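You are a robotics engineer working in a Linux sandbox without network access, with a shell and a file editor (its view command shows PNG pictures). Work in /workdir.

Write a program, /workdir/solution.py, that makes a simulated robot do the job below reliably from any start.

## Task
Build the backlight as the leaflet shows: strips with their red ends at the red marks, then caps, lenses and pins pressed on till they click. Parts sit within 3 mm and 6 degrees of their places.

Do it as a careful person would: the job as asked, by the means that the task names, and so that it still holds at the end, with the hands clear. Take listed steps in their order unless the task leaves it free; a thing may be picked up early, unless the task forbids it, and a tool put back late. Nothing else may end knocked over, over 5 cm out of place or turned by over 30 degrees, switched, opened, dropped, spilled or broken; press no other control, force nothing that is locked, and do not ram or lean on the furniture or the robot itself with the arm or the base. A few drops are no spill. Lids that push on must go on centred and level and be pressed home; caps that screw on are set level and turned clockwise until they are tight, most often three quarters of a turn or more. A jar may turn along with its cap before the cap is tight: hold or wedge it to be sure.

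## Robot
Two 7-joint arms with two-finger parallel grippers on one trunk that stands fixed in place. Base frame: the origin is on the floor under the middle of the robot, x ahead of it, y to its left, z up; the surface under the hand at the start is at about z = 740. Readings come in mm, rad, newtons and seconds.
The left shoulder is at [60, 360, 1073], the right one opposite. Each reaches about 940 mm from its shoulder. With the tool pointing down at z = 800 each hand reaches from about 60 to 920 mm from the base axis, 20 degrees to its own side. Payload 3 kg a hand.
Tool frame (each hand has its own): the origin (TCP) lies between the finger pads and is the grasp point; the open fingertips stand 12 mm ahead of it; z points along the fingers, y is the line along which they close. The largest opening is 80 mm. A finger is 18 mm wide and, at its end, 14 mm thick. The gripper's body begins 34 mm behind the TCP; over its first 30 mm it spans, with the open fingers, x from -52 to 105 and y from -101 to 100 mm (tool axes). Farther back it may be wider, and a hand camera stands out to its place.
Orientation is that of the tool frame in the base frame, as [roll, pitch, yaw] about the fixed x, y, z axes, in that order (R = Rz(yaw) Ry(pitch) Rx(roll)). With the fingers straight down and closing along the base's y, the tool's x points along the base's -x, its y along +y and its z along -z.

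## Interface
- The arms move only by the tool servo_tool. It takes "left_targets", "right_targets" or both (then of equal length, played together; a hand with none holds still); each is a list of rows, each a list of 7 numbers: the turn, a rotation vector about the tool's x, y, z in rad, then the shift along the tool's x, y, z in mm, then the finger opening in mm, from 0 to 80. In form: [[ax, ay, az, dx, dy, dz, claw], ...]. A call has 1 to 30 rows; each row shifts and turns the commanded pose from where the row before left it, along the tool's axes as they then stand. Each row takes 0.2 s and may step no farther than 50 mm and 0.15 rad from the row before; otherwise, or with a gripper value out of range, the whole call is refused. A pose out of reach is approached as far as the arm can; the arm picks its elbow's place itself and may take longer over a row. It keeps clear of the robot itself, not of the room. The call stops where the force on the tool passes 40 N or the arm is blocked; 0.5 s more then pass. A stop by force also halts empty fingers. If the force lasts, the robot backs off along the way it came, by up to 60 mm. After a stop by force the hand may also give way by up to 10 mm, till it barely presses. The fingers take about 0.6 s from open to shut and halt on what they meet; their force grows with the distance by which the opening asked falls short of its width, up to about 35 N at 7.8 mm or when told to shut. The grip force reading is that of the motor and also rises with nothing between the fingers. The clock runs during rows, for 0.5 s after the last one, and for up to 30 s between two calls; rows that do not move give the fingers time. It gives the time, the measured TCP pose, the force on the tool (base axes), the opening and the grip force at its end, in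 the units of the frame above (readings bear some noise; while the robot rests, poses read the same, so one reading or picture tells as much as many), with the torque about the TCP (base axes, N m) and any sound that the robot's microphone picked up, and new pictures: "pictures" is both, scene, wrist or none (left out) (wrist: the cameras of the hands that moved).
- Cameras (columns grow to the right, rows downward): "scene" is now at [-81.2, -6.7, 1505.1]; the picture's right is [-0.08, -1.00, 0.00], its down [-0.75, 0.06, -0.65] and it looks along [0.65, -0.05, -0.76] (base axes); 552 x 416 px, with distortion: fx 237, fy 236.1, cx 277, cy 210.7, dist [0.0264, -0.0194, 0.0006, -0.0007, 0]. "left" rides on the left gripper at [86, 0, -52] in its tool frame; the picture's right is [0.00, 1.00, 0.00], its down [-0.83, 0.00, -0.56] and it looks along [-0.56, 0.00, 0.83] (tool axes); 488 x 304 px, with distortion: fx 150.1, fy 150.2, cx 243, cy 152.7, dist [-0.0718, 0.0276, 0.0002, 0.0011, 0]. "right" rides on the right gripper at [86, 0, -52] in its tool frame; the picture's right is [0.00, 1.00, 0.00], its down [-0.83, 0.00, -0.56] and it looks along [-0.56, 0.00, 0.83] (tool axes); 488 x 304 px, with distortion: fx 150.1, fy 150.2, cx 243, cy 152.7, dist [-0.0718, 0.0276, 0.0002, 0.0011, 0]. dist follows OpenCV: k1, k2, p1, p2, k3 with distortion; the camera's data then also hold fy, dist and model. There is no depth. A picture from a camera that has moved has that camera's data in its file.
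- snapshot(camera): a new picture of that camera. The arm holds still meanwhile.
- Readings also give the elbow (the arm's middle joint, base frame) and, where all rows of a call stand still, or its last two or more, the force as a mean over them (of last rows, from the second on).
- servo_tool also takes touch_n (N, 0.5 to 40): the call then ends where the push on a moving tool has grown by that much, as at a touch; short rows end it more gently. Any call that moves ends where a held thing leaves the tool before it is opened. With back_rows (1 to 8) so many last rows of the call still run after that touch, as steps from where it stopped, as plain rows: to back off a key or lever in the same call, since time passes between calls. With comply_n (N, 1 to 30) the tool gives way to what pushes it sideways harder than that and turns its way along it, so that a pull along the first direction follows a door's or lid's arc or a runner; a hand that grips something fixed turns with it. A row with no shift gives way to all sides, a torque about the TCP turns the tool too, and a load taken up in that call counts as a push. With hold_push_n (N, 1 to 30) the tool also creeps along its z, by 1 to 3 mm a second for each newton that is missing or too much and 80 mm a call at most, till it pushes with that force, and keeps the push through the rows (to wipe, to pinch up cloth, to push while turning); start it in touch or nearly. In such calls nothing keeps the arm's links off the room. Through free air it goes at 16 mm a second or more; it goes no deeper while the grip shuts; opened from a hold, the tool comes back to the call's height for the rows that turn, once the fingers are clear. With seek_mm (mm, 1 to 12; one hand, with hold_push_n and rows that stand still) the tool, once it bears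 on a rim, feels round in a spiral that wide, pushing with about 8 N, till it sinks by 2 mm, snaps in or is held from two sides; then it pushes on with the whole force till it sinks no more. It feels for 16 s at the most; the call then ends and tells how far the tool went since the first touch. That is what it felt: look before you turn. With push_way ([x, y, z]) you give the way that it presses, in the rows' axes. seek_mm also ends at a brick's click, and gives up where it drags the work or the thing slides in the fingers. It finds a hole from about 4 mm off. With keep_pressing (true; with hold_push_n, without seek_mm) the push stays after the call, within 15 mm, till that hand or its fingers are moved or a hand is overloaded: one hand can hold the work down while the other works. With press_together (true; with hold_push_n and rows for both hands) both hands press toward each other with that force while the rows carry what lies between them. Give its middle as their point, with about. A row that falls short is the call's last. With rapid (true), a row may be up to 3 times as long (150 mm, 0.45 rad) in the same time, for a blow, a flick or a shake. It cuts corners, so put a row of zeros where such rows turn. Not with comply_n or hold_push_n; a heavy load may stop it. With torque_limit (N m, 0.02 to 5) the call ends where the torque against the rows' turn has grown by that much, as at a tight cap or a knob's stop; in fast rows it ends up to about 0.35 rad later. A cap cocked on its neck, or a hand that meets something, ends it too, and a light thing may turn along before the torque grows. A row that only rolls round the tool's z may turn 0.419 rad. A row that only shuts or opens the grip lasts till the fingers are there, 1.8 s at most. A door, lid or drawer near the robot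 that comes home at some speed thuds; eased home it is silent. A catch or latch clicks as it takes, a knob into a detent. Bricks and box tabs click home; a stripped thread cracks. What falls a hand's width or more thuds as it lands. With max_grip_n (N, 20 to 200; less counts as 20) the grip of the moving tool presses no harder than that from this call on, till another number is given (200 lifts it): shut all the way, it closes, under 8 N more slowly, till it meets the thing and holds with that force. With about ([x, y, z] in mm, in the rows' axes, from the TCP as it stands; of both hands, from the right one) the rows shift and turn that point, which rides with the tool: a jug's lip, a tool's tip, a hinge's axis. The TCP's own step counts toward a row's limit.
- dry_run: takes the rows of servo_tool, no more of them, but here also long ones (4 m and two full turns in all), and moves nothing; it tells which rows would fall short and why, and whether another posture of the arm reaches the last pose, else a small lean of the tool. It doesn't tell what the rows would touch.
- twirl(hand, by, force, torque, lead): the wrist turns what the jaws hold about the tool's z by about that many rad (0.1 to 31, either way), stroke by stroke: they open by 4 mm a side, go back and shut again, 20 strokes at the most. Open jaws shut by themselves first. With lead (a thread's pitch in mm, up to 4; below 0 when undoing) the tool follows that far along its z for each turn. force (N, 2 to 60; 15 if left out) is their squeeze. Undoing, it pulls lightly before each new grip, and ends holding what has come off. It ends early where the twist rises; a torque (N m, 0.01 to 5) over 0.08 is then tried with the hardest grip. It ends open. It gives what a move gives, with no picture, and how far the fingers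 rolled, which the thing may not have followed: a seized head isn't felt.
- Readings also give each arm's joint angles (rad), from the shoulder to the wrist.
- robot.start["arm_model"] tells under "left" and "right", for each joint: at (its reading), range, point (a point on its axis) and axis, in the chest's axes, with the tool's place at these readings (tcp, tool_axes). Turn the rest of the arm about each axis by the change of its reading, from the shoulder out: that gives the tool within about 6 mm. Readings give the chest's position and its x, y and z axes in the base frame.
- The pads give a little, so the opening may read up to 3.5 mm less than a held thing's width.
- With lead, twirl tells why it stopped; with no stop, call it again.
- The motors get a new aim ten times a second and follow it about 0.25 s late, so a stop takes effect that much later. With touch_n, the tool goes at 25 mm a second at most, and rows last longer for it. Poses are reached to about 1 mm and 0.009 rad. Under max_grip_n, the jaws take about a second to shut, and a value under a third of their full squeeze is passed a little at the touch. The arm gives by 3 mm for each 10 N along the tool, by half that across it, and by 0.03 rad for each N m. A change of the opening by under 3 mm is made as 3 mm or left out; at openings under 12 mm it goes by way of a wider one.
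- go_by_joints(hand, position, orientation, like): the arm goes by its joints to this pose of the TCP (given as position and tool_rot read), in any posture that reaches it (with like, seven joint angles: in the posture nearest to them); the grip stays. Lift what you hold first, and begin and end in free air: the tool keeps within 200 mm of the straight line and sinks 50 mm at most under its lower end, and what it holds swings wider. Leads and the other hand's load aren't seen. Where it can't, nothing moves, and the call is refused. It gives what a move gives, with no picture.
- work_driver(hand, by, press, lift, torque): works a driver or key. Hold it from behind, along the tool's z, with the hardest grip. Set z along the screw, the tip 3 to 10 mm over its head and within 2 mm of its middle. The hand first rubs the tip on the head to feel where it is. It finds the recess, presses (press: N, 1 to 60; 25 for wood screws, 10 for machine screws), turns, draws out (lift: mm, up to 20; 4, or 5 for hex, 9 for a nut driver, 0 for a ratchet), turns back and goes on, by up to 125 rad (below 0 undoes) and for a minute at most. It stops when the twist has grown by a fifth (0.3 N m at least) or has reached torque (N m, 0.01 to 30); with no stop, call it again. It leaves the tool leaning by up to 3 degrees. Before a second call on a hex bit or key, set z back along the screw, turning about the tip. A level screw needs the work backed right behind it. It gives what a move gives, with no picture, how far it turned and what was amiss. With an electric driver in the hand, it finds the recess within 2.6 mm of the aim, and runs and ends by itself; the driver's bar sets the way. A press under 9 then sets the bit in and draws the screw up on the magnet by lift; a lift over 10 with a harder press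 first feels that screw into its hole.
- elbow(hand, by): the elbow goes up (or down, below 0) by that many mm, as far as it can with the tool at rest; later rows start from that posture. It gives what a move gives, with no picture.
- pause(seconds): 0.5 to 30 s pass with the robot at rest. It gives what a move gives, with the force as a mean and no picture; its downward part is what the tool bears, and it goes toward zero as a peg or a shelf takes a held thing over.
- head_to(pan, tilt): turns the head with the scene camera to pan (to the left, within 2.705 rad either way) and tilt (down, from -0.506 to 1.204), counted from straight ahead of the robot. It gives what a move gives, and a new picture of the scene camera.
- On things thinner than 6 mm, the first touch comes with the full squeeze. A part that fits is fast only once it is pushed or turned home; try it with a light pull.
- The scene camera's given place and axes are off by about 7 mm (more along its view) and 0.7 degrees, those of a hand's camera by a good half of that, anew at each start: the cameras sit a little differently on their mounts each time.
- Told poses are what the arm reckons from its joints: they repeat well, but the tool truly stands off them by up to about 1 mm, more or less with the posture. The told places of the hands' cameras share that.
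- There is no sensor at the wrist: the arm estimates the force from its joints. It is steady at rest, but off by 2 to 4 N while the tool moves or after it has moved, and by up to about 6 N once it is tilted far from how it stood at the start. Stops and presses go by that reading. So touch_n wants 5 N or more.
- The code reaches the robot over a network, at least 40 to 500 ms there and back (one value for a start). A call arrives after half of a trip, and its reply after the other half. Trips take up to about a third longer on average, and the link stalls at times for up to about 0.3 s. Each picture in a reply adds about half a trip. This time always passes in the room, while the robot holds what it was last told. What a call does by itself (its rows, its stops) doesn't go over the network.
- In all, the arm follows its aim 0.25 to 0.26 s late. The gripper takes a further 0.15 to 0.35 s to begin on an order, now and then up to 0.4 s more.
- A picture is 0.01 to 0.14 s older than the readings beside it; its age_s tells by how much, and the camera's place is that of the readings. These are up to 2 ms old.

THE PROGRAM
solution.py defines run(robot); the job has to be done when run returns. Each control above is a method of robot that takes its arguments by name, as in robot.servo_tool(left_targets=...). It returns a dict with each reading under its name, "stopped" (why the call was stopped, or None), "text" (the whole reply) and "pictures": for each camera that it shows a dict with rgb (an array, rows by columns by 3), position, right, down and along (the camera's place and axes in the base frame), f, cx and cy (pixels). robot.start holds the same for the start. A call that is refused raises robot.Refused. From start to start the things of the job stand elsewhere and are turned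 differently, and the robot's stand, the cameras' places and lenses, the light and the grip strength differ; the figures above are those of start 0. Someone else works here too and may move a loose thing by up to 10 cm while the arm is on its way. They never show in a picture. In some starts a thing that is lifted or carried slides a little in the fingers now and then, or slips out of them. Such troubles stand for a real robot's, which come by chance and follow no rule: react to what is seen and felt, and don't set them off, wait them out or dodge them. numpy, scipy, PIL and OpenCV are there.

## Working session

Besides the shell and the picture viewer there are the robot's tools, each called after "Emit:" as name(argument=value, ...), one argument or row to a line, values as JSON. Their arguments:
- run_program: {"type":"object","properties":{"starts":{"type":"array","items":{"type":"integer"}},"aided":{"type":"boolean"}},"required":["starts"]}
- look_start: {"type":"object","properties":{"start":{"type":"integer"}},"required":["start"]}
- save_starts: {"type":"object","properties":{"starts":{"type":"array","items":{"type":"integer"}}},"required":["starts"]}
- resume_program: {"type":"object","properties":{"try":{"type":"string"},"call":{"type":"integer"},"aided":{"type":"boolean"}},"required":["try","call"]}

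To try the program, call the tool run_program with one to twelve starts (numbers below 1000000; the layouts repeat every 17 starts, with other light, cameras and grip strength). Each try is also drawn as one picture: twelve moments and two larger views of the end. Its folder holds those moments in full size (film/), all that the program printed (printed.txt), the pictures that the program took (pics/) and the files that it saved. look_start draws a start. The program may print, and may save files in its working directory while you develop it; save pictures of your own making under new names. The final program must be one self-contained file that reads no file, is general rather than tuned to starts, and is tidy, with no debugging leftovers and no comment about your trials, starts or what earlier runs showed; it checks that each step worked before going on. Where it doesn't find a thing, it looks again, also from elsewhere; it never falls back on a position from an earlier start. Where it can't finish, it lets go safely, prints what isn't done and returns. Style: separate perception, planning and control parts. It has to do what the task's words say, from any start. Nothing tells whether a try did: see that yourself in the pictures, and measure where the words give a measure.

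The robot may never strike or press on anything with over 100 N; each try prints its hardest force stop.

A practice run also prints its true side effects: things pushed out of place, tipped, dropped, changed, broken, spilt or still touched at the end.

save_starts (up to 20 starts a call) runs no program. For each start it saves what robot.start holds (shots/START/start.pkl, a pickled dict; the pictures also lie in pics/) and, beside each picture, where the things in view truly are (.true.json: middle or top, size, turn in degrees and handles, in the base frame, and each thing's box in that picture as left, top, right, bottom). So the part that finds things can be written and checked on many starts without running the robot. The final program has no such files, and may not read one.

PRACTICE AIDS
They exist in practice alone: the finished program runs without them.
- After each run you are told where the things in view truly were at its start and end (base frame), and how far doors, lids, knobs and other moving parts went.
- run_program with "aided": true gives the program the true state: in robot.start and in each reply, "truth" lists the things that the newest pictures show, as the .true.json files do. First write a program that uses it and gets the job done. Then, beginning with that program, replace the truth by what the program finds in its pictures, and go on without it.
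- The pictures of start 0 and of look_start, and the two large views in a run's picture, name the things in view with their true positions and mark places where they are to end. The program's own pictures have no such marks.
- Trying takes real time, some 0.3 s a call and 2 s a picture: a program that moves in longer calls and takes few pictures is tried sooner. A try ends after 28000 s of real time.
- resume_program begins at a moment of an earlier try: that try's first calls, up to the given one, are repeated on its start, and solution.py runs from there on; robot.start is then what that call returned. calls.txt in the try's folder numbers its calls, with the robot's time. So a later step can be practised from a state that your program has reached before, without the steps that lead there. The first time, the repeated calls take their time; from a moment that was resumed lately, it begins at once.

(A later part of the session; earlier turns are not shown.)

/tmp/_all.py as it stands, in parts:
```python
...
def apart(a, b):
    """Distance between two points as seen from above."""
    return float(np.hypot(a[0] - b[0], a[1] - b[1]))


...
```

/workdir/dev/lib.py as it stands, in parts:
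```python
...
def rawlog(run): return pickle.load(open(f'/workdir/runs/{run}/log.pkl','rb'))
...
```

```bash
cd /workdir; cat src/d_arm.py
```

```text
# =============================================================================
# Control
# =============================================================================

class Setback(Exception):
    """A step did not work; the job takes stock and tries again."""


# A picture that can't be made sense of counts as a setback, too.
TROUBLES = (Setback, ValueError, LookupError, cv2.error)


@dataclass(frozen=True)
class Fitting:
    """How a load is felt into its place, in tries that lie stride apart.

    It has found the way in once force has sunk it to entry above the place,
    or by give below a touch close to that.  push then presses it home.
    """
    entry: float
    force: float
    stride: float
    give: float = np.inf
    push: float = 0.0


ON_STUDS = Fitting(2.0, 9, 0.9)
IN_HOLDER = Fitting(3.3, 5, 1.4)
ON_SEAT = {CAP: Fitting(3.0, 13, 1.2, push=27), LENS: Fitting(2.2, 13, 1.2, push=27),
           PIN: Fitting(4.8, 14, 1.2, give=0.45, push=21)}


@dataclass
class Load:
    """What a hand holds: a strip (part None) or a part, with its frame in the tool's."""
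    part: Part
    hold: Frame
    transfer: Transfer

    @property
    def points(self):
        return self.hold(np.vstack(self.part.kind.pieces if self.part else STRIP_PIECES))


class Arm:
    """One arm: turns routes of poses into rows and keeps its latest readings."""

    LONGEST_ROW = 47.0
    WIDEST_TURN = 0.14
    SETTLING_ROWS = 3
    PRESS_STEP, GIVE_SIDEWAYS, OUTWARD_CREEP = 2.0, 0.08, 0.08
    SEARCH = ((0, 0), (1, 0), (-1, 0), (0, 1), (0, -1), (2, 0), (-2, 0), (1, 1), (-1, -1), (1, -1), (-1, 1))

    def __init__(self, robot, side):
        self.robot, self.side = robot, side
        self.optics, self.reach = Optics(), Reach(robot.start, side)
        self.reading = robot.start
        self.claw = min(self.opening, 80.0)
        self.load = None
        self.clicked = False
        self._start_afresh()

    @property
    def tool(self):
        turn = Rotation.from_euler("xyz", self.reading[f"{self.side}_tool_rot"])
        return Frame(self.reading[f"{self.side}_position"], turn.as_matrix())

    @property
    def opening(self):
        return float(self.reading[f"{self.side}_opening"])

    @property
    def force(self):
        return vec(*self.reading[f"{self.side}_contact_force"])

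    @property
    def stands(self):
        """Where the tool is, as against where it was sent."""
        return Pose.near(self.tool, self.pose.yaw)

    @property
    def load_points(self):
        return self.load.points if self.load else np.zeros((0, 3))

    def _start_afresh(self):
        """After a stop, the next rows start from where the tool stands."""
        self.aim = self.tool
        roll = self.reach.mirror * self.reading[f"{self.side}_joint angles"][6]
        self.pose = Pose.near(self.aim, self.reach.outward(self.aim.origin) + roll)

    def _order(self, control, **arguments):
        try:
            self.reading = control(**arguments)
        except self.robot.Refused as refusal:
            self._start_afresh()
            raise Setback(f"an order to the {self.side} arm was refused: {refusal}") from refusal

    def move(self, *route, claw=None, pace=LONGEST_ROW, rest=0, pictures=None, **options):
        """Follows the route and then rests for some rows; returns why it stopped, or None."""
        self.claw = self.claw if claw is None else float(np.clip(claw, 0, 80))
        steps, here = [], self.pose
        for goal in route:
            if not np.allclose([*goal.position, goal.yaw, goal.lean], [*here.position, here.yaw, here.lean],
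                               rtol=0, atol=1e-4):
                steps += here.steps_to(goal, pace, self.WIDEST_TURN)
                here = goal
        steps += [None] * max(rest, not steps)
        for first in range(0, len(steps), 30):
            rows = []
            for pose in steps[first:first + 30]:
                row = Frame() if pose is None else self.aim.inverse() @ pose.frame
                rows.append([*Rotation.from_matrix(row.axes).as_rotvec().tolist(), *row.origin.tolist(), self.claw])
                if pose is not None:
                    self.aim, self.pose = pose.frame, pose
            if pictures and first + 30 >= len(steps):
                options["pictures"] = pictures
            self._order(self.robot.servo_tool, **{f"{self.side}_targets": rows}, **options)
            stopped = self.reading["stopped"] or ("out of reach" if "out of reach" in self.reading["text"] else None)
            heard = str(self.reading.get("heard"))
            self.clicked = (self.clicked or "snap" in heard or "click" in heard) and "pop" not in heard
            if stopped:
                self._start_afresh()
            if self.load and self.opening < 3:
                self.load = None
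                raise Setback(f"the {self.side} hand lost its load")
            if stopped:
                return stopped
        return None

    def travel(self, route, **options):
        """Follows a route through free air and makes sure that the tool has arrived."""
        for _ in range(3):
            if len(route) > 1 and self.reach.swivel(self.tool, self.reading[f"{self.side}_elbow"]) > 25 * DEG:
                self._order(self.robot.elbow, hand=self.side, by=300)
            stopped = self.move(*route, rest=self.SETTLING_ROWS, **options)
            if stopped and stopped != "out of reach":
                raise Setback(f"the {self.side} arm stopped on its way: {stopped}")
            miss = route[-1].frame.inverse() @ self.tool
            if np.linalg.norm(miss.origin) < 2.5 and Rotation.from_matrix(miss.axes).magnitude() < 0.025:
                return
            if np.linalg.norm(miss.origin) > 25:
                break
            self.move(rest=self.SETTLING_ROWS)
            self._start_afresh()
            route = route[-1:]
        raise Setback(f"the {self.side} arm did not arrive")

    def look(self, route, **options):
        """Follows a route and returns the hand camera's view from its end."""
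        self.travel(route, pictures="wrist", **options)
        pictures = self.reading["pictures"]
        if self.side not in pictures:
            pictures = self.robot.snapshot(camera=self.side)["pictures"]
        return View(pictures[self.side], self.optics, self.tool, self.opening, self.load_points)

    def rise(self, height):
        """Goes straight up, out of any touch."""
        self.move(self.pose.raised(height), pace=20, rest=self.SETTLING_ROWS)
        self._start_afresh()

    def lower(self, goal, beyond=0.0, pace=4.0):
        """Goes down to the goal, or that far beyond it, unless it touches first.

        The way is corrected by what the tool now stands off its aim, and ends
        in a straight descent.  Returns how far above the goal the tool ends.
        """
        stands = self.stands
        aim = Pose(goal.position + self.pose.position - stands.position,
                   goal.yaw + self.pose.yaw - stands.yaw, goal.lean + self.pose.lean - stands.lean)
        above = aim.raised(0.7 * max(0.0, self.pose.position[2] - aim.position[2]))
        stopped = self.move(above, aim.raised(-beyond), pace=pace, rest=1, touch_n=6)
        # The force reading drifts while the tool moves, so an early stop is tried once more.
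        if stopped and self.height_over(goal) > 3:
            self.move(self.pose.raised(-self.height_over(goal) - beyond), pace=0.75 * pace, rest=1, touch_n=6)
        return self.height_over(goal)

    def height_over(self, pose):
        return self.tool.origin[2] - pose.position[2]

    def take(self, part, transfer):
        """From above the pick, goes down and shuts the fingers on a part or a strip."""
        if self.lower(transfer.pick, transfer.spare) > 2:
            raise Setback("the fingers met something on their way down")
        hold = Frame(self.tool.inverse()(transfer.pick.position) * (1, 0, 1)) @ transfer.hold
        self.move(claw=0, rest=2)
        widest = transfer.width if part else 2 * STRIP_HALF[1]
        if not (transfer.width - 4.5 if transfer.seating else 3) < self.opening < widest + 1:
            self.release(transfer.opening)
            raise Setback("the fingers did not find what was seen")
        self.load = Load(part, hold, transfer)

    def release(self, opening):
        self.load = None
        self.move(claw=opening, rest=1)
        self.rise(30)

    def press(self, force, floor):
        """From a touch, presses straight down until it clicks, the push has that force or the tool is at floor.

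        The arm tends outward as it presses, so it is held back and gives way to what it feels from the side.
        """
        inward = -self.OUTWARD_CREEP * heading(self.reach.outward(self.pose.position))
        for _ in range(14):
            if self.clicked or self.force[2] >= force or self.height_over(floor) < 0:
                return
            aside = self.GIVE_SIDEWAYS * self.force * (1, 1, 0)
            if self.move(self.pose.moved(self.PRESS_STEP * (inward - UP) + aside)):
                return

    def ease_off(self):
        """Takes back the push."""
        self.move(self.stands, pace=8, rest=1)

    def drag(self, start, shift):
        """From above start, sets a fingertip on a part and draws it along."""
        self.lower(start, beyond=4)
        self.move(self.pose.moved(shift), pace=4, rest=1, hold_push_n=6, push_way=(-UP @ self.aim.axes).tolist())
        self.rise(30)

    def feel_in(self, put, fitting):
        """Sets the load down at put and round about it; returns the pose at which it went in, or None."""
        self.clicked = False
        for x, y in self.SEARCH:
            goal = put.moved(fitting.stride * rotation(0, 0, put.yaw) @ vec(x, y, 0))
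            touch = min(self.lower(goal, beyond=1), fitting.entry + 2)
            sunk = goal.raised(max(fitting.entry, touch - fitting.give))
            self.press(fitting.force, sunk)
            if self.clicked or self.height_over(sunk) < 0:
                return goal
            self.ease_off()
            self.rise(6)
        return None
```

```bash
cd /workdir/dev; cat > s2.py <<'EOF'
from lib import *
import re,os,sys
run=sys.argv[1]; L=rawlog(run)
for i,(n,k,q) in enumerate(L):
    t=q.get('truth')
    if t:
        print(i,type(t)); 
        tt=t if isinstance(t,list) else t
        for x in tt[:40]: print(x)
        break
EOF
python3 s2.py 038_start326 | cut -c1-260; cat harness.py; cat xj.py; grep -n "LAID\|ADVANCE" /workdir/runs/038_start326/detail.txt | cut -c1-150
```

```text
0 <class 'list'>
{'name': 'backlight chassis', 'centre': [607.0, 89.0, 750.0], 'size': [344.0, 208.0, 21.0], 'yaw': -87.0, 'tilt': 0, 'foot_top_z': [740.0, 761.0]}
{'name': 'diode strip', 'centre': [673.0, -122.0, 762.0], 'size': [300.0, 20.0, 9.0], 'yaw': 0.0, 'tilt': 0, 'foot_top_z': [758.0, 767.0]}
{'name': 'diode strip', 'centre': [673.0, -172.0, 762.0], 'size': [300.0, 20.0, 9.0], 'yaw': 0.0, 'tilt': 0, 'foot_top_z': [758.0, 767.0]}
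{'name': 'diode strip', 'centre': [673.0, -222.0, 762.0], 'size': [300.0, 20.0, 9.0], 'yaw': 0.0, 'tilt': 0, 'foot_top_z': [758.0, 767.0]}
{'name': 'retaining cap', 'centre': [612.0, -320.0, 757.0], 'size': [12.0, 12.0, 11.0], 'yaw': 69.0, 'tilt': 0, 'foot_top_z': [752.0, 763.0]}
{'name': 'retaining cap', 'centre': [570.0, -339.0, 757.0], 'size': [12.0, 12.0, 11.0], 'yaw': 123.0, 'tilt': 0, 'foot_top_z': [752.0, 763.0]}
{'name': 'retaining cap', 'centre': [702.0, -288.0, 745.0], 'size': [12.0, 12.0, 11.0], 'yaw': 49.0, 'tilt': 0, 'foot_top_z': [740.0, 751.0]}
{'name': 'retaining cap', 'centre': [523.0, -375.0, 745.0], 'size': [12.0, 12.0, 11.0], 'yaw': 45.0, 'tilt': 180, 'foot_top_z': [740.0, 751.0]}
{'name': 'diode lens', 'centre': [800.0, 455.0, 744.0], 'size': [18.0, 18.0, 8.0], 'yaw': 155.0, 'tilt': 0, 'foot_top_z': [740.0, 748.0]}
{'name': 'diode lens', 'centre': [747.0, 370.0, 756.0], 'size': [18.0, 18.0, 8.0], 'yaw': -90.0, 'tilt': 0, 'foot_top_z': [752.0, 760.0]}
{'name': 'diode lens', 'centre': [781.0, 237.0, 744.0], 'size': [18.0, 18.0, 8.0], 'yaw': 87.0, 'tilt': 0, 'foot_top_z': [740.0, 748.0]}
{'name': 'diode lens', 'centre': [691.0, 461.0, 744.0], 'size': [18.0, 18.0, 8.0], 'yaw': 90.0, 'tilt': 180, 'foot_top_z': [740.0, 748.0]}
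{'name': 'diode lens', 'centre': [701.0, 370.0, 756.0], 'size': [18.0, 18.0, 8.0], 'yaw': -90.0, 'tilt': 0, 'foot_top_z': [752.0, 760.0]}
{'name': 'diode lens', 'centre': [701.0, 328.0, 756.0], 'size': [18.0, 18.0, 8.0], 'yaw': -90.0, 'tilt': 0, 'foot_top_z': [752.0, 760.0]}
{'name': 'diode lens', 'centre': [522.0, 376.0, 744.0], 'size': [18.0, 18.0, 8.0], 'yaw': 33.0, 'tilt': 0, 'foot_top_z': [740.0, 748.0]}
{'name': 'diode lens', 'centre': [642.0, 376.0, 756.0], 'size': [18.0, 18.0, 8.0], 'yaw': 31.0, 'tilt': 0, 'foot_top_z': [752.0, 760.0]}


# ---- development harness (not part of the final program) ----
import pickle as _pickle, traceback as _tb, time as _time, os as _os
np.set_printoptions(precision=2, suppress=True, linewidth=170)
import sys as _sys, types as _types
def _expose():
    m=_types.ModuleType('solmod'); _sys.modules['solmod']=m
    for k,v in list(globals().items()):
        if isinstance(v,type) and v.__module__ in (__name__,'solmod') or isinstance(v,_types.FunctionType) and v.__module__==__name__:
            v.__module__='solmod'; setattr(m,k,v)
class Recorder:
    def __init__(s, robot, verbose=True):
        s._r=robot; s.start={'arm_model':_pickle.load(open('/workdir/shots/0/start.pkl','rb'))['arm_model'],**robot.start}; s.Refused=robot.Refused; s.log=[]; s.n=0; s.verbose=verbose; s.truth=robot.start.get('truth'); s.t0=_time.time(); s.last=robot.start
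        s._keep('start',{},robot.start)
    def _keep(s,name,k,r):
        q={a:b for a,b in r.items() if a!='pictures'}
        q['pictures']={c:{**p,'rgb':cv2.imencode('.png',np.asarray(p['rgb']))[1].tobytes()} for c,p in (r.get('pictures') or {}).items()}
        s.log.append((name,k,q))
    def __getattr__(s,name):
        f=getattr(s._r,name)
        def call(**k):
            r=f(**k); s.n+=1; s._keep(name,k,r)
            if r.get('truth'): s.truth=r['truth']
            if 'clock' in r: s.last=r
            extra=[l for l in r['text'].split('\n') if l and not l.startswith(('left_','right_','chest','head','clock','picture','stops so far','left joints allow','right joints allow'))]
            if s.verbose or [l for l in extra if 'changed by as much' not in l and l!='heard: snap']:
                hs=[h for h in ('left','right') if h+'_targets' in k or k.get('hand')==h]
                o={a:b for a,b in k.items() if not a.endswith('_targets')}
                (s.__dict__.get('say') or print)(f'      >',name if name!='servo_tool' else '',*[f"{h[0].upper()}{len(k.get(h+'_targets',[]))} {r[h+'_position']} F{r[h+'_contact_force']} op{r[h+'_opening']}/{r[h+'_grasp_force']}" for h in hs if h+'_position' in r],o or '',' | '.join(extra).replace('the force on the tool changed by as much as was asked; the commanded pose now lies on the row\'s line, as far along as the tool got','TOUCH'))
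            return r
        return call
    def save(s):
        _pickle.dump(s.log,open('log.pkl','wb'))
        print('wall',round(_time.time()-s.t0),'calls',s.n)
def run(robot):
    _expose(); rec=Recorder(robot)
    try: experiment(rec)
    except Exception: print(_tb.format_exc())
    finally: rec.save()
_DETAIL=[]; _STATES={}; CAP_CLOCK=2400
_LAY={0:(563,-34),1:(501,-53),2:(694,-14),3:(607,89),4:(641,-55),5:(614,-8),6:(570,-6),7:(532,-157),8:(620,20),9:(608,-80),10:(654,39),11:(636,-151),12:(583,1),13:(619,-9),14:(694,-2),15:(612,7),16:(713,-3)}
class _Stop(BaseException): pass
def _f(p): return f'({p.position[0]:.0f},{p.position[1]:.0f},{p.position[2]:.1f} y{p.yaw/DEG:.0f} l{p.lean/DEG:.0f})'
def _p(p): return 'gone' if p is None else f'{p.kind.name}{p.centre.round(1)} t{p.tilt/DEG:.0f} y{wrap(p.yaw)/DEG:.0f} q{p.quality:.2f}'
def _wrap(cls,name,after=None,before=None):
    f=getattr(cls,name)
    def g(self,*a,**k):
        if before: before(self,*a,**k)
        r=f(self,*a,**k)
        if after: after(self,r,*a,**k)
        return r
    setattr(cls,name,g)
def _layout(rec):
    c=[t for t in rec.start.get('truth') or [] if 'chassis' in t['name']]
    return min(_LAY,key=lambda s:apart(_LAY[s],c[0]['centre'])) if c else None
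class _P(_pickle.Pickler):
    def persistent_id(s,o): return 'robot' if isinstance(o,Recorder) else o.name if isinstance(o,Kind) else None
def _dump(job):
    import io
    b=io.BytesIO(); keep=[a.reading for a in job.arms.values()]
    for a in job.arms.values(): a.reading={k:v for k,v in a.reading.items() if k not in('pictures','truth')}
    _P(b).dump(job)
    for a,r in zip(job.arms.values(),keep): a.reading=r
    return b.getvalue()
def _load(data,rec):
    import io
    class U(_pickle.Unpickler):
        def persistent_load(s,i): return rec if i=='robot' else {'cap':CAP,'lens':LENS,'pin':PIN}[i]
    return U(io.BytesIO(data)).load()
def instrument(rec,job):
    import builtins
    def log(*a):
        _DETAIL.append(f'[{rec.n}|{rec.last.get("clock")}] '+' '.join(map(str,a)))
    rec.say=log
    globals()['TROUBLES']=(Setback,)
    def loud(*a): builtins.print(f'[{rec.n}|{rec.last.get("clock"):.0f}]',*[str(x).replace('Trying again: ','')[:110] if 'Traceback' not in str(x) else x for x in a]); log('!!',*a)
    globals()['print']=loud
    def near(p):
        T=[t for t in rec.truth or [] if t['name'].split()[-1] in ('cap','lens','pin')]
        if not T or p is None: return ''
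        t=min(T,key=lambda t:np.linalg.norm(t['centre']-p.centre)); return f"T {t['name'].split()[-1]} d{(t['centre']-p.centre).round(1)} t{t['tilt']} y{t['yaw']}"
    def surveyed(s,r,views):
        log('SURVEY',round(s.table,1),{n[:3]:(*f.origin[:2].round().astype(int).tolist(),round(f.yaw/DEG)) for n,f in s.furniture.items()},'strips',len(s.strips),{k.name:len(s.loose(k)) for k in (CAP,LENS,PIN)},*[_p(p) for p in s.parts if s.over_chassis(p.centre) or p.quality<0.7])
    def check(s,*a,**k):
        if rec.last.get('clock',0)>rec.cap: raise _Stop()
    rec.cap=rec.last.get('clock',0)+CAP_CLOCK
    _wrap(Job,'advance',before=lambda s,k: (_STATES.__setitem__(rec.n,_dump(s)),log('ADVANCE',k and k.name),check(s)))
    _wrap(Job,'take_stock',before=check)
    _wrap(Scene,'survey',surveyed)
    _wrap(Scene,'track_chassis',lambda s,r,*v: log('  chassis',r and (r.origin.round(1),round(r.yaw/DEG,2))))
    _wrap(Scene,'shows_filled',lambda s,r,v,seat: r or log('  filled?',seat,r))
    _wrap(Job,'inspect',lambda s,r,arm,part: log('INSPECT',arm.side,_p(r[0]),near(r[0] or part)))
    _wrap(Job,'examine',lambda s,r,views,part: log('  examine',len(views),_p(r),'q',rec.q,near(r)))
    _wrap(Scene,'identify',lambda s,r,*a: setattr(rec,'q',[round(float(x.part.quality),2) for x in r]))
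    sih=strip_in_hand
    def sih2(view,hold):
        r=sih(view,hold); log('  in hand',r and ((hold.inverse()@r).origin.round(1),(Rotation.from_matrix((hold.inverse()@r).axes).as_rotvec()/DEG).round(1))); return r
    globals()['strip_in_hand']=sih2
    def lowered(s,r,goal,beyond=0,**k):
        log('  lower',s.side,_f(goal),'over',round(r,1),'xy',(s.tool.origin-goal.position)[:2].round(1),'yaw',round((Pose.near(s.tool,goal.yaw).yaw-goal.yaw)/DEG,2),'F',s.force,'touch' if s.reading['stopped'] else '','CLICK'*s.clicked); s.goal=goal
    _wrap(Arm,'lower',lowered)
    _wrap(Arm,'take',lambda s,r,part,tr: log('  grip',s.opening,(s.load.hold if part else s.load.hold.inverse()).origin.round(1),'seating' if tr.seating else f'put lean {tr.put_lean/DEG:.0f}'))
    st=lambda s: f'F{s.force} over {s.height_over(s.goal):.1f} xy {(s.tool.origin-s.goal.position)[:2].round(1)}'
    mv=Arm.move
    def move(s,*a,**k):
        r=mv(s,*a,**k)
        if getattr(s,'trace',None) is not None: s.trace.append(f"{s.force[2]:.0f}/{np.hypot(*s.force[:2]):.0f}@{s.height_over(s.goal):.1f}"+'!'*s.clicked+'#'*bool(r))
        return r
    Arm.move=move
    def pressed(s,r,f,floor):
        if s.trace: log('  PRESS',f,*s.trace,'xy',(s.tool.origin-s.goal.position)[:2].round(1),'op',s.opening)
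        s.trace=None
    _wrap(Arm,'press',pressed,lambda s,*a: setattr(s,'trace',[]))
    _wrap(Arm,'drag',lambda s,r,a,b: log('  DRAG',_f(a),b.round(),s.claw))
    _wrap(Job,'lift_out',lambda s,r,arm,ch: log('  LIFTED OUT',bool(ch)))
    _wrap(Job,'press_home',lambda s,r,p: r and log('PRESSED HOME'))
    _wrap(Job,'press_from_above',before=lambda s,*a: log('  FROM ABOVE'))
    _wrap(Job,'seat_part',lambda s,r,arm: log('SEATED',sum(x.filled for x in s.scene.seats)))
    _wrap(Job,'set_down',lambda s,r,arm: log('SET DOWN'))
    _wrap(Job,'lay_strip',lambda s,r,arm: log('LAID'))
def _resumed(rec):
    """the state saved at the moment that a resumed try begins with"""
    import glob
    if rec.start.get('clock',0)<1: return None
    run,call=open('/workdir/dev/resume.txt').read().split()
    job=_load(_pickle.load(open(glob.glob(f'/workdir/runs/{run}/states.pkl')[0],'rb'))[int(call)],rec); rec.n=int(call)
    for a in job.arms.values(): a.reading=rec.start
    vars(job.scene).setdefault('half_turned',None)
    return job
def scenario(rec,job): job.build()
def experiment(rec):
    rec.verbose=False
    job=_resumed(rec) or Job(rec); instrument(rec,job)
    try:
        try: scenario(rec,job)
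        finally: job.wind_up()
    except _Stop: print('clock cap')
    except Exception: _DETAIL.append(_tb.format_exc()); print('Traceback',_tb.format_exc()[-260:])
    open('detail.txt','w').write('\n'.join(_DETAIL)+'\n'); _pickle.dump(_STATES,open('states.pkl','wb'))
18:[26|93.8] ADVANCE None
27:[41|166.4] LAID
28:[41|166.4] ADVANCE None
37:[55|205.5] LAID
38:[55|205.5] ADVANCE None
47:[69|244.8] LAID
49:[73|256.6] ADVANCE cap
51:[75|263.8] ADVANCE cap
61:[91|288.1] ADVANCE cap
71:[110|315.1] ADVANCE cap
81:[127|341.1] ADVANCE cap
90:[141|370.9] ADVANCE cap
97:[150|394.0] ADVANCE cap
107:[169|430.9] ADVANCE cap
116:[180|459.5] ADVANCE cap
125:[191|488.8] ADVANCE cap
136:[215|536.0] ADVANCE lens
154:[227|558.4] ADVANCE lens
171:[243|583.5] ADVANCE lens
190:[271|621.6] ADVANCE lens
205:[286|647.2] ADVANCE lens
219:[302|675.9] ADVANCE lens
228:[317|703.8] ADVANCE lens
239:[326|724.7] ADVANCE lens
251:[340|753.2] ADVANCE lens
259:[350|777.1] ADVANCE lens
266:[359|799.1] ADVANCE lens
274:[369|823.7] ADVANCE lens
283:[382|846.6] ADVANCE lens
291:[392|872.6] ADVANCE lens
302:[406|902.8] ADVANCE pin
310:[420|948.6] ADVANCE pin
320:[433|991.2] ADVANCE pin
333:[453|1021.1] ADVANCE pin
344:[466|1059.3] ADVANCE pin
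354:[478|1092.4] ADVANCE pin
```

```bash
cd /workdir/dev; cat > s2.py <<'EOF'
from lib import *
import re,os,sys
run=sys.argv[1]; L=rawlog(run); ch=None; last=None
for i,(n,k,q) in enumerate(L):
    T=q.get('truth')
    if not T: continue
    c=[t for t in T if 'chassis' in t['name']]
    if c: ch=c[0]
    S=[t for t in T if 'strip' in t['name'] and t['centre'][2]<752 and apart(t['centre'],ch['centre'])<100]
    key=(tuple(ch['centre']),ch['yaw'],tuple(sorted((tuple(t['centre']),t['yaw']) for t in S)))
    if key!=last and len(S)>=1: print(i,ch['centre'],ch['yaw'],*[(t['centre'],t['yaw'],t['tilt']) for t in sorted(S,key=lambda t:t['centre'][0])])
    last=key
EOF
python3 s2.py 038_start326 | cut -c1-200 | head -70; sed -n 18,60p /workdir/runs/038_start326/detail.txt | cut -c1-200
```

```text
[26|93.8] ADVANCE None
[33|149.9]   lower right (674,-122,768.3 y180 l0) over -0.1 xy [-0.1  0.2] yaw 0.22 F [0.7 0.1 0.9]  
[34|151.3]   grip 18.8 [-0.1 -0.1  7.3] seating
[35|155.2]   chassis (array([608.5,  89.2, 740.6]), -87.47)
[35|155.2]   in hand (array([-0.5,  0.2,  0.4]), array([ 0.1, -0.4, -0.2]))
[36|156.7]   chassis (array([608.3,  88.8, 740.9]), -87.48)
[36|156.7]   in hand (array([0.3, 0. , 0.3]), array([-0.2, -0.1,  0. ]))
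[37|158.9]   lower right (548,86,760.5 y93 l0) over 0.7 xy [ 0.7 -0.4] yaw 0.05 F [-0.7  2.6  2.7] touch 
[41|166.4]   chassis (array([608.7,  89.5, 740.6]), -87.37)
[41|166.4] LAID
[41|166.4] ADVANCE None
[47|189.2]   lower right (674,-172,768.2 y180 l0) over -0.0 xy [0.5 0.2] yaw -0.01 F [0.3 1.6 1.5]  
[48|190.6]   grip 18.8 [ 0.5 -0.2  7.3] seating
[49|194.5]   chassis (array([608.6,  88.8, 740.6]), -87.42)
[49|194.5]   in hand (array([-0.1, -0. , -0. ]), array([ 0.1, -0.1,  0. ]))
[50|196.0]   chassis (array([608.5,  89. , 740.9]), -87.47)
[50|196.0]   in hand (array([-0.3,  0.3,  0.1]), array([ 0.1, -0.2,  0. ]))
[51|198.1]   lower right (608,88,761.1 y92 l0) over 0.3 xy [0.5 0.3] yaw 0.04 F [-0.3  0.1  3.6]  
[55|205.5]   chassis (array([608.7,  89.5, 740.5]), -87.44)
[55|205.5] LAID
[55|205.5] ADVANCE None
[61|228.2]   lower right (674,-222,768.2 y180 l0) over -0.6 xy [ 0.  -0.1] yaw 0.09 F [1.1 1.  2.1]  
[62|229.7]   grip 18.8 [0.  0.  6.8] seating
[63|233.5]   chassis (array([608.7,  88.8, 740.9]), -87.52)
[63|233.5]   in hand (array([-0.1,  0.1,  0.2]), array([ 0.3, -0.2, -0. ]))
[64|235.1]   chassis (array([608.4,  89.2, 740.9]), -87.53)
[64|235.1]   in hand (array([-0.2, -0. ,  0.1]), array([ 0.2, -0.2,  0. ]))
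[65|237.2]   lower right (668,92,760.4 y92 l0) over 0.4 xy [0.3 0.8] yaw -0.09 F [0.8 2.  1.5]  
[69|244.8]   chassis (array([608.6,  89.7, 741. ]), -87.47)
[69|244.8] LAID
[73|256.6]   chassis (array([607.5,  89.3, 741. ]), -87.35)
[73|256.6] ADVANCE cap
[75|263.8] INSPECT right gone T cap d[-49.4 -37.6  -1.3] t0 y43.0
[75|263.8] ADVANCE cap
[76|266.6] INSPECT right cap[ 570.3 -339.2  758.3] t0 y0 q0.99 T cap d[-0.3  0.2 -1.3] t0 y123.0
[77|269.5]   examine 2 cap[ 570.3 -339.1  758.3] t0 y0 q0.98 q [0.99, 0.96] T cap d[-0.3  0.1 -1.3] t0 y123.0
[78|271.8]   lower right (570,-339,767.8 y-45 l0) over -0.5 xy [0.2 0.1] yaw -0.01 F [1.9 1.6 0.5]  
[79|273.2]   grip 10.8 [0. 0. 9.] seating
[80|276.3]   chassis (array([608.7,  90. , 740.9]), -87.52)
[82|279.4]   lower right (675,-42,768.4 y-45 l0) over 6.6 xy [ 0.6 -0.5] yaw -0.13 F [-0.3  1.  -0.2] touch 
[84|281.0]   PRESS 13 -1/3@4.8 -0/2@2.2 xy [ 0.2 -0.4] op 10.6
[88|284.2]   PRESS 27 3/2@1.7 5/1@1.7 9/1@1.9 14/3@0.7! xy [ 0.4 -0.5] op 10.6
[91|288.1] SEATED 4
```

```bash
cd /workdir; cat src/a_geometry.py
```

```text
"""Builds the backlight: three strips, six caps, nine lenses and two pins.

The file has five parts: geometry and the parts' drawings, perception,
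planning, control, and the job itself.  Lengths are in mm, angles in rad.
"""
import contextlib
import copy
import functools
import itertools
from dataclasses import dataclass, field, replace

import cv2
import numpy as np
from numpy.lib.stride_tricks import sliding_window_view
from scipy.ndimage import gaussian_filter1d
from scipy.spatial.transform import Rotation

# =============================================================================
# Geometry
# =============================================================================

UP = np.array([0.0, 0.0, 1.0])
DEG = np.pi / 180


def vec(*values):
    return np.array(values, float)


def unit(vector):
    return vector / (np.linalg.norm(vector, axis=-1, keepdims=True) + 1e-12)


def wrap(angle):
    return (angle + np.pi) % (2 * np.pi) - np.pi


def heading(yaw):
    return vec(np.cos(yaw), np.sin(yaw), 0)


def bearing(vector):
    return float(np.arctan2(vector[1], vector[0]))


def apart(a, b):
    """Distance between two points as seen from above."""
    return float(np.hypot(a[0] - b[0], a[1] - b[1]))


def rotation(*vector):
    return cv2.Rodrigues(vec(*vector))[0]


class Frame:
    """A rigid placement; calling it maps local points to the outer frame."""

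    def __init__(self, origin=(0, 0, 0), axes=np.eye(3)):
        self.origin = np.array(origin, float)
        self.axes = np.array(axes, float)

    @classmethod
    def level(cls, origin, yaw):
        return cls(origin, rotation(0, 0, yaw))

    @classmethod
    def nudge(cls, values):
        """Three shifts followed by a rotation vector."""
        return cls(values[:3], rotation(*values[3:6]))

    def __call__(self, points):
        return np.asarray(points, float) @ self.axes.T + self.origin

    def __matmul__(self, other):
        return Frame(self(other.origin), self.axes @ other.axes)

    def inverse(self):
        return Frame(-self.axes.T @ self.origin, self.axes.T)

    @property
    def yaw(self):
        return bearing(self.axes[:, 0])

    @property
    def axis(self):
        return self.axes[:, 2]


@dataclass(frozen=True)
class Pose:
    """A tool pose with a level closing line.

    yaw is the way the hand camera faces and is not wrapped, so that it also
    tells how far the wrist is wound.  With lean above 0 the fingers point
    ahead and the camera sinks.
    """
    position: np.ndarray
    yaw: float
    lean: float = 0.0

    @property
    def frame(self):
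        axes = rotation(0, 0, self.yaw) @ rotation(0, np.pi - self.lean, 0)
        return Frame(self.position, axes)

    @classmethod
    def placing(cls, tool_point, target, yaw, lean=0.0):
        """The pose that brings a point of the tool to the target."""
        return cls(target - cls(np.zeros(3), yaw, lean).frame(tool_point), yaw, lean)

    @classmethod
    def near(cls, frame, yaw):
        """The pose nearest to a tool frame, wound about as far as yaw."""
        yaw += wrap(bearing(frame.axes[:, 1]) - np.pi / 2 - yaw)
        x, _, z = heading(yaw) @ frame.axes
        return cls(frame.origin, yaw, np.arctan2(z, -x))

    def moved(self, shift):
        return replace(self, position=self.position + shift)

    def raised(self, height):
        return self.moved(height * UP)

    def steps_to(self, goal, longest, widest):
        """Even steps along the straight way to the goal."""
        shift, turn, tip = goal.position - self.position, goal.yaw - self.yaw, goal.lean - self.lean
        count = int(np.ceil(max(np.linalg.norm(shift) / longest, np.hypot(turn, tip) / widest, 1)))
        return [Pose(self.position + share * shift, self.yaw + share * turn, self.lean + share * tip)
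                for share in np.arange(1, count + 1) / count]


def ring(radius, height, count=32):
    angles = np.arange(count) * 2 * np.pi / count
    return np.stack([radius * np.cos(angles), radius * np.sin(angles), np.full(count, float(height))], -1)


def grid(xs, ys, z=0.0):
    """Points in rows of equal y."""
    return np.stack([*np.meshgrid(xs, ys), np.full((len(ys), len(xs)), float(z))], -1)


def block(xs, ys, top, bottom=0.0):
    """The corners of a box."""
    return np.array(list(itertools.product(xs, ys, (bottom, top))), float)


def slab(half, top, bottom=0.0):
    return block((-half[0], half[0]), (-half[1], half[1]), top, bottom)


def post(radius, top, bottom, x, y):
    return np.vstack([ring(radius, top, 12), ring(radius, bottom, 12)]) + (x, y, 0)


# =============================================================================
# Drawings of the things
# =============================================================================

NOMINAL_TABLE = 740.0

# The chassis: origin under its middle, x away from the red marks.
CHASSIS_HALF = (171.8, 103.7)
WALL_HEIGHT = 19.3
WALL_THICKNESS = 3.0
FLOOR_HEIGHT = 3.5
RIB_ROWS = (-60.0, 0.0, 60.0)
RIB_HALF_WIDTH = 6.5
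RIB_HEIGHT = 10.3
STUD_HEIGHT = 21.0
MARK_SPAN = (-165.2, -152.0)
MARK_HALF_WIDTH = 10.75
MARK_HEIGHT = 5.5
SOCKETS = ((-40.0, 30.0), (40.0, -30.0))
SOCKET_RADIUS = 7.75
SOCKET_BORE = 2.7
SOCKET_HEIGHT = 11.0
LAID_STRIP_HEIGHT = 13.0

# A strip: origin in the middle of its upper face, x away from the red end.
STRIP_HALF = (150.0, 10.0)
STRIP_THICKNESS = 2.0
STRIP_HOLES = (-118.0, 135.0)
HOLE_RADIUS = 2.3
DIODES = (-80.0, 0.0, 80.0)
DIODE_RADIUS = 2.5
DIODE_HEIGHT = 3.0
PLUG_SPAN = (-148.0, -136.0)
PLUG_HALF_WIDTH = 7.0
PLUG_HEIGHT = 6.7
PLUG = vec(sum(PLUG_SPAN) / 2, 0, PLUG_HEIGHT)

# What the parts are supplied on: origin under the middle, x along the longer side.
TRAY_HEIGHT = 12.0
HOLDER_HALF = (90.0, 62.5)
HOLDER_HOLES = ((-69.0, -25.0, TRAY_HEIGHT), (-69.0, 25.0, TRAY_HEIGHT))
HOLDER_BORE = 3.0
BOARD_HALF = (65.0, 35.0)
RACK_HALF = (100.0, 67.5)
RACK_PLATE = 5.0
RACK_HEIGHT = 18.0
RACK_BAR = (84.0, 96.0)

# The leaflet: origin in the middle of its lower edge, x toward its back.
LEAFLET_HALF_WIDTH = 210.0
LEAFLET_HEIGHT = 265.0
LEAFLET_RAKE = 110.0
LEAFLET_DEPTH = 195.0

# Each thing as convex pieces.
CHASSIS_DETAILS = (
    [post(HOLE_RADIUS, STUD_HEIGHT, RIB_HEIGHT, x, y) for x in STRIP_HOLES for y in RIB_ROWS]
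    + [post(SOCKET_RADIUS, SOCKET_HEIGHT, FLOOR_HEIGHT, x, y) for x, y in SOCKETS]
    + [block(MARK_SPAN, (y - MARK_HALF_WIDTH, y + MARK_HALF_WIDTH), MARK_HEIGHT, FLOOR_HEIGHT) for y in RIB_ROWS])
CHASSIS_PIECES = (
    [slab(CHASSIS_HALF, FLOOR_HEIGHT)]
    + [block((x * CHASSIS_HALF[0], x * (CHASSIS_HALF[0] - WALL_THICKNESS)), (-CHASSIS_HALF[1], CHASSIS_HALF[1]),
             WALL_HEIGHT + 1) for x in (-1, 1)]
    + [block((-CHASSIS_HALF[0], CHASSIS_HALF[0]), (y * CHASSIS_HALF[1], y * (CHASSIS_HALF[1] - WALL_THICKNESS)),
             WALL_HEIGHT + 1) for y in (-1, 1)]
    + [slab((STRIP_HALF[0], RIB_HALF_WIDTH), LAID_STRIP_HEIGHT - STRIP_THICKNESS) + (0, y, 0) for y in RIB_ROWS]
    + CHASSIS_DETAILS)
PLUG_PIECE = block(PLUG_SPAN, (-PLUG_HALF_WIDTH, PLUG_HALF_WIDTH), PLUG_HEIGHT)
DIODE_PIECE = post(DIODE_RADIUS + 1, DIODE_HEIGHT, 0, 0, 0)
STRIP_PIECES = ([PLUG_PIECE] + [DIODE_PIECE + (x, 0, 0) for x in DIODES]
                + [block((x, x + 30), (-STRIP_HALF[1], STRIP_HALF[1]), 0, -STRIP_THICKNESS)
                   for x in np.arange(-STRIP_HALF[0], STRIP_HALF[0], 30)])
PIECES = {
    "chassis": CHASSIS_PIECES,
    "holder": [slab(HOLDER_HALF, TRAY_HEIGHT)],
    "board": [slab(BOARD_HALF, TRAY_HEIGHT)],
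    "rack": [slab(RACK_HALF, RACK_PLATE)] + [block(x * vec(*RACK_BAR), (-RACK_HALF[1], RACK_HALF[1]), RACK_HEIGHT)
                                             for x in (-1, 1)],
    "leaflet": [block((share * LEAFLET_RAKE - 4, LEAFLET_DEPTH), (-LEAFLET_HALF_WIDTH - 4, LEAFLET_HALF_WIDTH + 4),
                      (share + 0.05) * LEAFLET_HEIGHT) for share in np.arange(0, 1, 0.05)],
}


@dataclass(frozen=True)
class Kind:
    """A small part, round about its z, with the origin in the middle of its drum.

    profile runs from the middle of the underside round to the middle of the
    top; each corner has its radius, its height and how light the face before it is.
    """
    name: str
    radius: float
    half_height: float
    profile: tuple
    colour: tuple
    brightness: tuple
    side_light: float

    @property
    def pieces(self):
        corners = [ring(radius, height, 12) for radius, height, _ in self.profile]
        return [np.vstack(pair) for pair in zip(corners, corners[1:])]

    @property
    def drum(self):
        """The part's widest stretch, short of its rounded edges."""
        return np.vstack([ring(self.radius, side * (self.half_height - 1)) for side in (-1, 1)])

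    def hoops(self):
        """Points round the part at each corner of its profile and at short steps in between."""
        corners = np.array(self.profile)[:, :2]
        return np.vstack([ring(*step, 72) for a, b in zip(corners, corners[1:])
                          for step in np.linspace(a, b, 2 + int(abs(b - a)[1] / 3))])


CAP = Kind("cap", 6.0, 5.5,
           ((0, 2.5, 0), (2.6, 2.5, 0.1), (2.6, -5.5, 0.25), (6, -5.5, 1), (6, 4.7, 1), (5.3, 5.5, 1), (0, 5.5, 1)),
           (0.24, 0.45, 1.0), (80, 230), 0.42)
LENS = Kind("lens", 9.0, 4.1,
            ((0, -1, 0), (4.3, -1, 0.62), (4.3, -4.1, 0.9), (8.9, -4.1, 1), (8.9, 2.5, 1), (7.7, 4.1, 1),
             (2.3, 4.1, 1), (0, 4.1, 0.64)),
            (0.92, 0.975, 1.0), (130, 270), 0.34)
PIN = Kind("pin", 6.5, 4.0,
           ((0, -10.5, 0), (1.5, -10.5, 1), (2.5, -9.3, 1), (2.5, -4, 0.85), (6.5, -4, 1), (6.5, 4, 1), (3.5, 4, 1),
            (1, 16.7, 1), (0, 16.7, 1)),
           (1.0, 0.99, 0.88), (130, 270), 0.5)
DIODE_IN_LENS = vec(0, 0, DIODE_HEIGHT - LENS.half_height)
PEG_TIP = vec(0, 0, -10.5)
SPIKE_TIP = vec(0, 0, 16.7)


@dataclass(eq=False)
class Part:
    """A part whose axis has fallen from upright by tilt, toward yaw; quality is how well its picture was explained."""
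    kind: Kind
    centre: np.ndarray
    yaw: float = 0.0
    tilt: float = 0.0
    quality: float = 1.0

    @classmethod
    def at(cls, kind, frame):
        return cls(kind, frame.origin, bearing(frame.axis), float(np.arccos(np.clip(frame.axis[2], -1, 1))))

    @property
    def frame(self):
        return Frame(self.centre, rotation(0, 0, self.yaw) @ rotation(0, self.tilt, 0))

    @property
    def upright(self):
        return self.tilt < 12 * DEG

    @property
    def inverted(self):
        return self.tilt > 168 * DEG

    @property
    def clearance(self):
        """How far the centre lies above the lowest edge of the drum."""
        return self.kind.radius * np.sin(self.tilt) + self.kind.half_height * abs(np.cos(self.tilt))


# The gripper, in the tool frame.
CAMERA = vec(86, 0, -52)
CAMERA_TILT = 34 * DEG
CAMERA_PROFILE = ((32, -62), (68, -62), (88, -49), (105, -63), (105, -90))
FINGER_TIP = 12.0
FINGER_HALF_WIDTH = 9.0
FINGER_THICKNESS = 14.0


def finger_boxes(opening):
    """Lower and upper corners of the boxes that hold both fingers."""
    gap = opening / 2
    one = [((-FINGER_HALF_WIDTH, gap, -7), (FINGER_HALF_WIDTH, gap + FINGER_THICKNESS, FINGER_TIP)),
           ((-10, gap + 3, -16), (10, gap + 20, -4)),
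           ((-11, gap + 5, -40), (11, gap + 27, -14))]
    other = [((a[0], -b[1], a[2]), (b[0], -a[1], b[2])) for a, b in one]
    return np.array(one + other, float)


PALM_BOX = np.array([(-32, -102, -100), (32, 102, -35)], float)
```

```bash
cd /workdir/dev; sed -i "s/t\['centre'\]\[2\]<752/t['centre'][2]<759/" s2.py; python3 s2.py 038_start326 | cut -c1-200 | head -70
```

```text
37 [608.0, 89.0, 750.0] -87.0 ([548.0, 86.0, 756.0], -87.0, 0)
39 [608.0, 89.0, 750.0] -87.0 ([548.0, 86.0, 755.0], -87.0, 0)
51 [608.0, 89.0, 750.0] -87.0 ([548.0, 86.0, 755.0], -87.0, 0) ([608.0, 89.0, 756.0], -87.0, 0)
52 [608.0, 89.0, 750.0] -87.0 ([548.0, 86.0, 755.0], -87.0, 0) ([608.0, 89.0, 755.0], -87.0, 0)
53 [608.0, 89.0, 750.0] -87.0 ([548.0, 86.0, 755.0], -87.0, 0) ([608.0, 90.0, 755.0], -87.0, 0)
65 [608.0, 89.0, 750.0] -87.0 ([548.0, 86.0, 755.0], -87.0, 0) ([608.0, 90.0, 755.0], -87.0, 0) ([668.0, 92.0, 756.0], -87.0, 0)
67 [608.0, 89.0, 750.0] -87.0 ([548.0, 86.0, 755.0], -87.0, 0) ([608.0, 90.0, 755.0], -87.0, 0) ([668.0, 92.0, 755.0], -87.0, 0)
89 [607.0, 89.0, 750.0] -87.0 ([548.0, 86.0, 755.0], -87.0, 0) ([608.0, 90.0, 755.0], -88.0, 0) ([668.0, 92.0, 755.0], -88.0, 0)
98 [608.0, 89.0, 750.0] -87.0 ([548.0, 86.0, 755.0], -87.0, 0) ([608.0, 90.0, 755.0], -88.0, 0) ([668.0, 92.0, 755.0], -88.0, 0)
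120 [608.0, 90.0, 750.0] -87.0 ([548.0, 87.0, 755.0], -87.0, 0) ([608.0, 90.0, 755.0], -88.0, 0) ([668.0, 93.0, 755.0], -88.0, 0)
124 [608.0, 90.0, 750.0] -87.0 ([548.0, 87.0, 755.0], -87.0, 0) ([608.0, 91.0, 755.0], -88.0, 0) ([668.0, 93.0, 755.0], -88.0, 0)
133 [608.0, 90.0, 750.0] -88.0 ([548.0, 87.0, 755.0], -87.0, 0) ([608.0, 91.0, 755.0], -88.0, 0) ([668.0, 93.0, 755.0], -88.0, 0)
139 [608.0, 90.0, 750.0] -87.0 ([548.0, 87.0, 755.0], -87.0, 0) ([608.0, 90.0, 755.0], -88.0, 0) ([668.0, 93.0, 755.0], -88.0, 0)
199 [608.0, 89.0, 750.0] -87.0 ([548.0, 86.0, 755.0], -87.0, 0) ([608.0, 90.0, 755.0], -88.0, 0) ([668.0, 92.0, 755.0], -88.0, 0)
241 [608.0, 89.0, 750.0] -87.0 ([548.0, 86.0, 755.0], -87.0, 0) ([608.0, 90.0, 755.0], -88.0, 0) ([668.0, 92.0, 756.0], -88.0, 1)
242 [608.0, 89.0, 750.0] -87.0 ([548.0, 86.0, 755.0], -87.0, 0) ([608.0, 90.0, 755.0], -88.0, 0) ([668.0, 92.0, 755.0], -88.0, 0)
249 [608.0, 89.0, 750.0] -87.0 ([548.0, 86.0, 755.0], -87.0, 0) ([607.0, 89.0, 755.0], -88.0, 0) ([668.0, 92.0, 755.0], -88.0, 0)
252 [608.0, 89.0, 750.0] -87.0 ([548.0, 86.0, 755.0], -87.0, 0) ([608.0, 89.0, 755.0], -88.0, 0) ([668.0, 92.0, 755.0], -88.0, 0)
281 [608.0, 89.0, 750.0] -87.0 ([548.0, 86.0, 755.0], -87.0, 0) ([608.0, 89.0, 755.0], -88.0, 0) ([668.0, 92.0, 755.0], -87.0, 0)
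308 [608.0, 89.0, 750.0] -87.0 ([548.0, 86.0, 755.0], -87.0, 0) ([608.0, 88.0, 755.0], -87.0, 0) ([668.0, 92.0, 755.0], -87.0, 0)
332 [608.0, 87.0, 750.0] -87.0 ([548.0, 87.0, 755.0], -87.0, 0) ([608.0, 87.0, 755.0], -87.0, 0) ([668.0, 90.0, 755.0], -87.0, 0)
333 [607.0, 87.0, 750.0] -87.0 ([548.0, 87.0, 755.0], -87.0, 0) ([608.0, 87.0, 755.0], -87.0, 0) ([668.0, 90.0, 755.0], -87.0, 0)
337 [607.0, 87.0, 750.0] -87.0 ([548.0, 86.0, 755.0], -87.0, 0) ([608.0, 87.0, 755.0], -87.0, 0) ([668.0, 90.0, 755.0], -87.0, 0)
339 [608.0, 87.0, 750.0] -87.0 ([548.0, 86.0, 755.0], -87.0, 0) ([608.0, 87.0, 755.0], -87.0, 0) ([668.0, 90.0, 755.0], -87.0, 0)
401 [607.0, 87.0, 750.0] -87.0 ([548.0, 86.0, 755.0], -87.0, 0) ([608.0, 87.0, 755.0], -87.0, 0) ([668.0, 90.0, 755.0], -87.0, 0)
442 [607.0, 87.0, 750.0] -87.0 ([548.0, 86.0, 755.0], -87.0, 0) ([607.0, 87.0, 755.0], -87.0, 0) ([667.0, 90.0, 755.0], -87.0, 0)
494 [607.0, 87.0, 750.0] -87.0 ([548.0, 87.0, 755.0], -87.0, 0) ([607.0, 87.0, 755.0], -87.0, 0) ([667.0, 90.0, 755.0], -87.0, 0)
```

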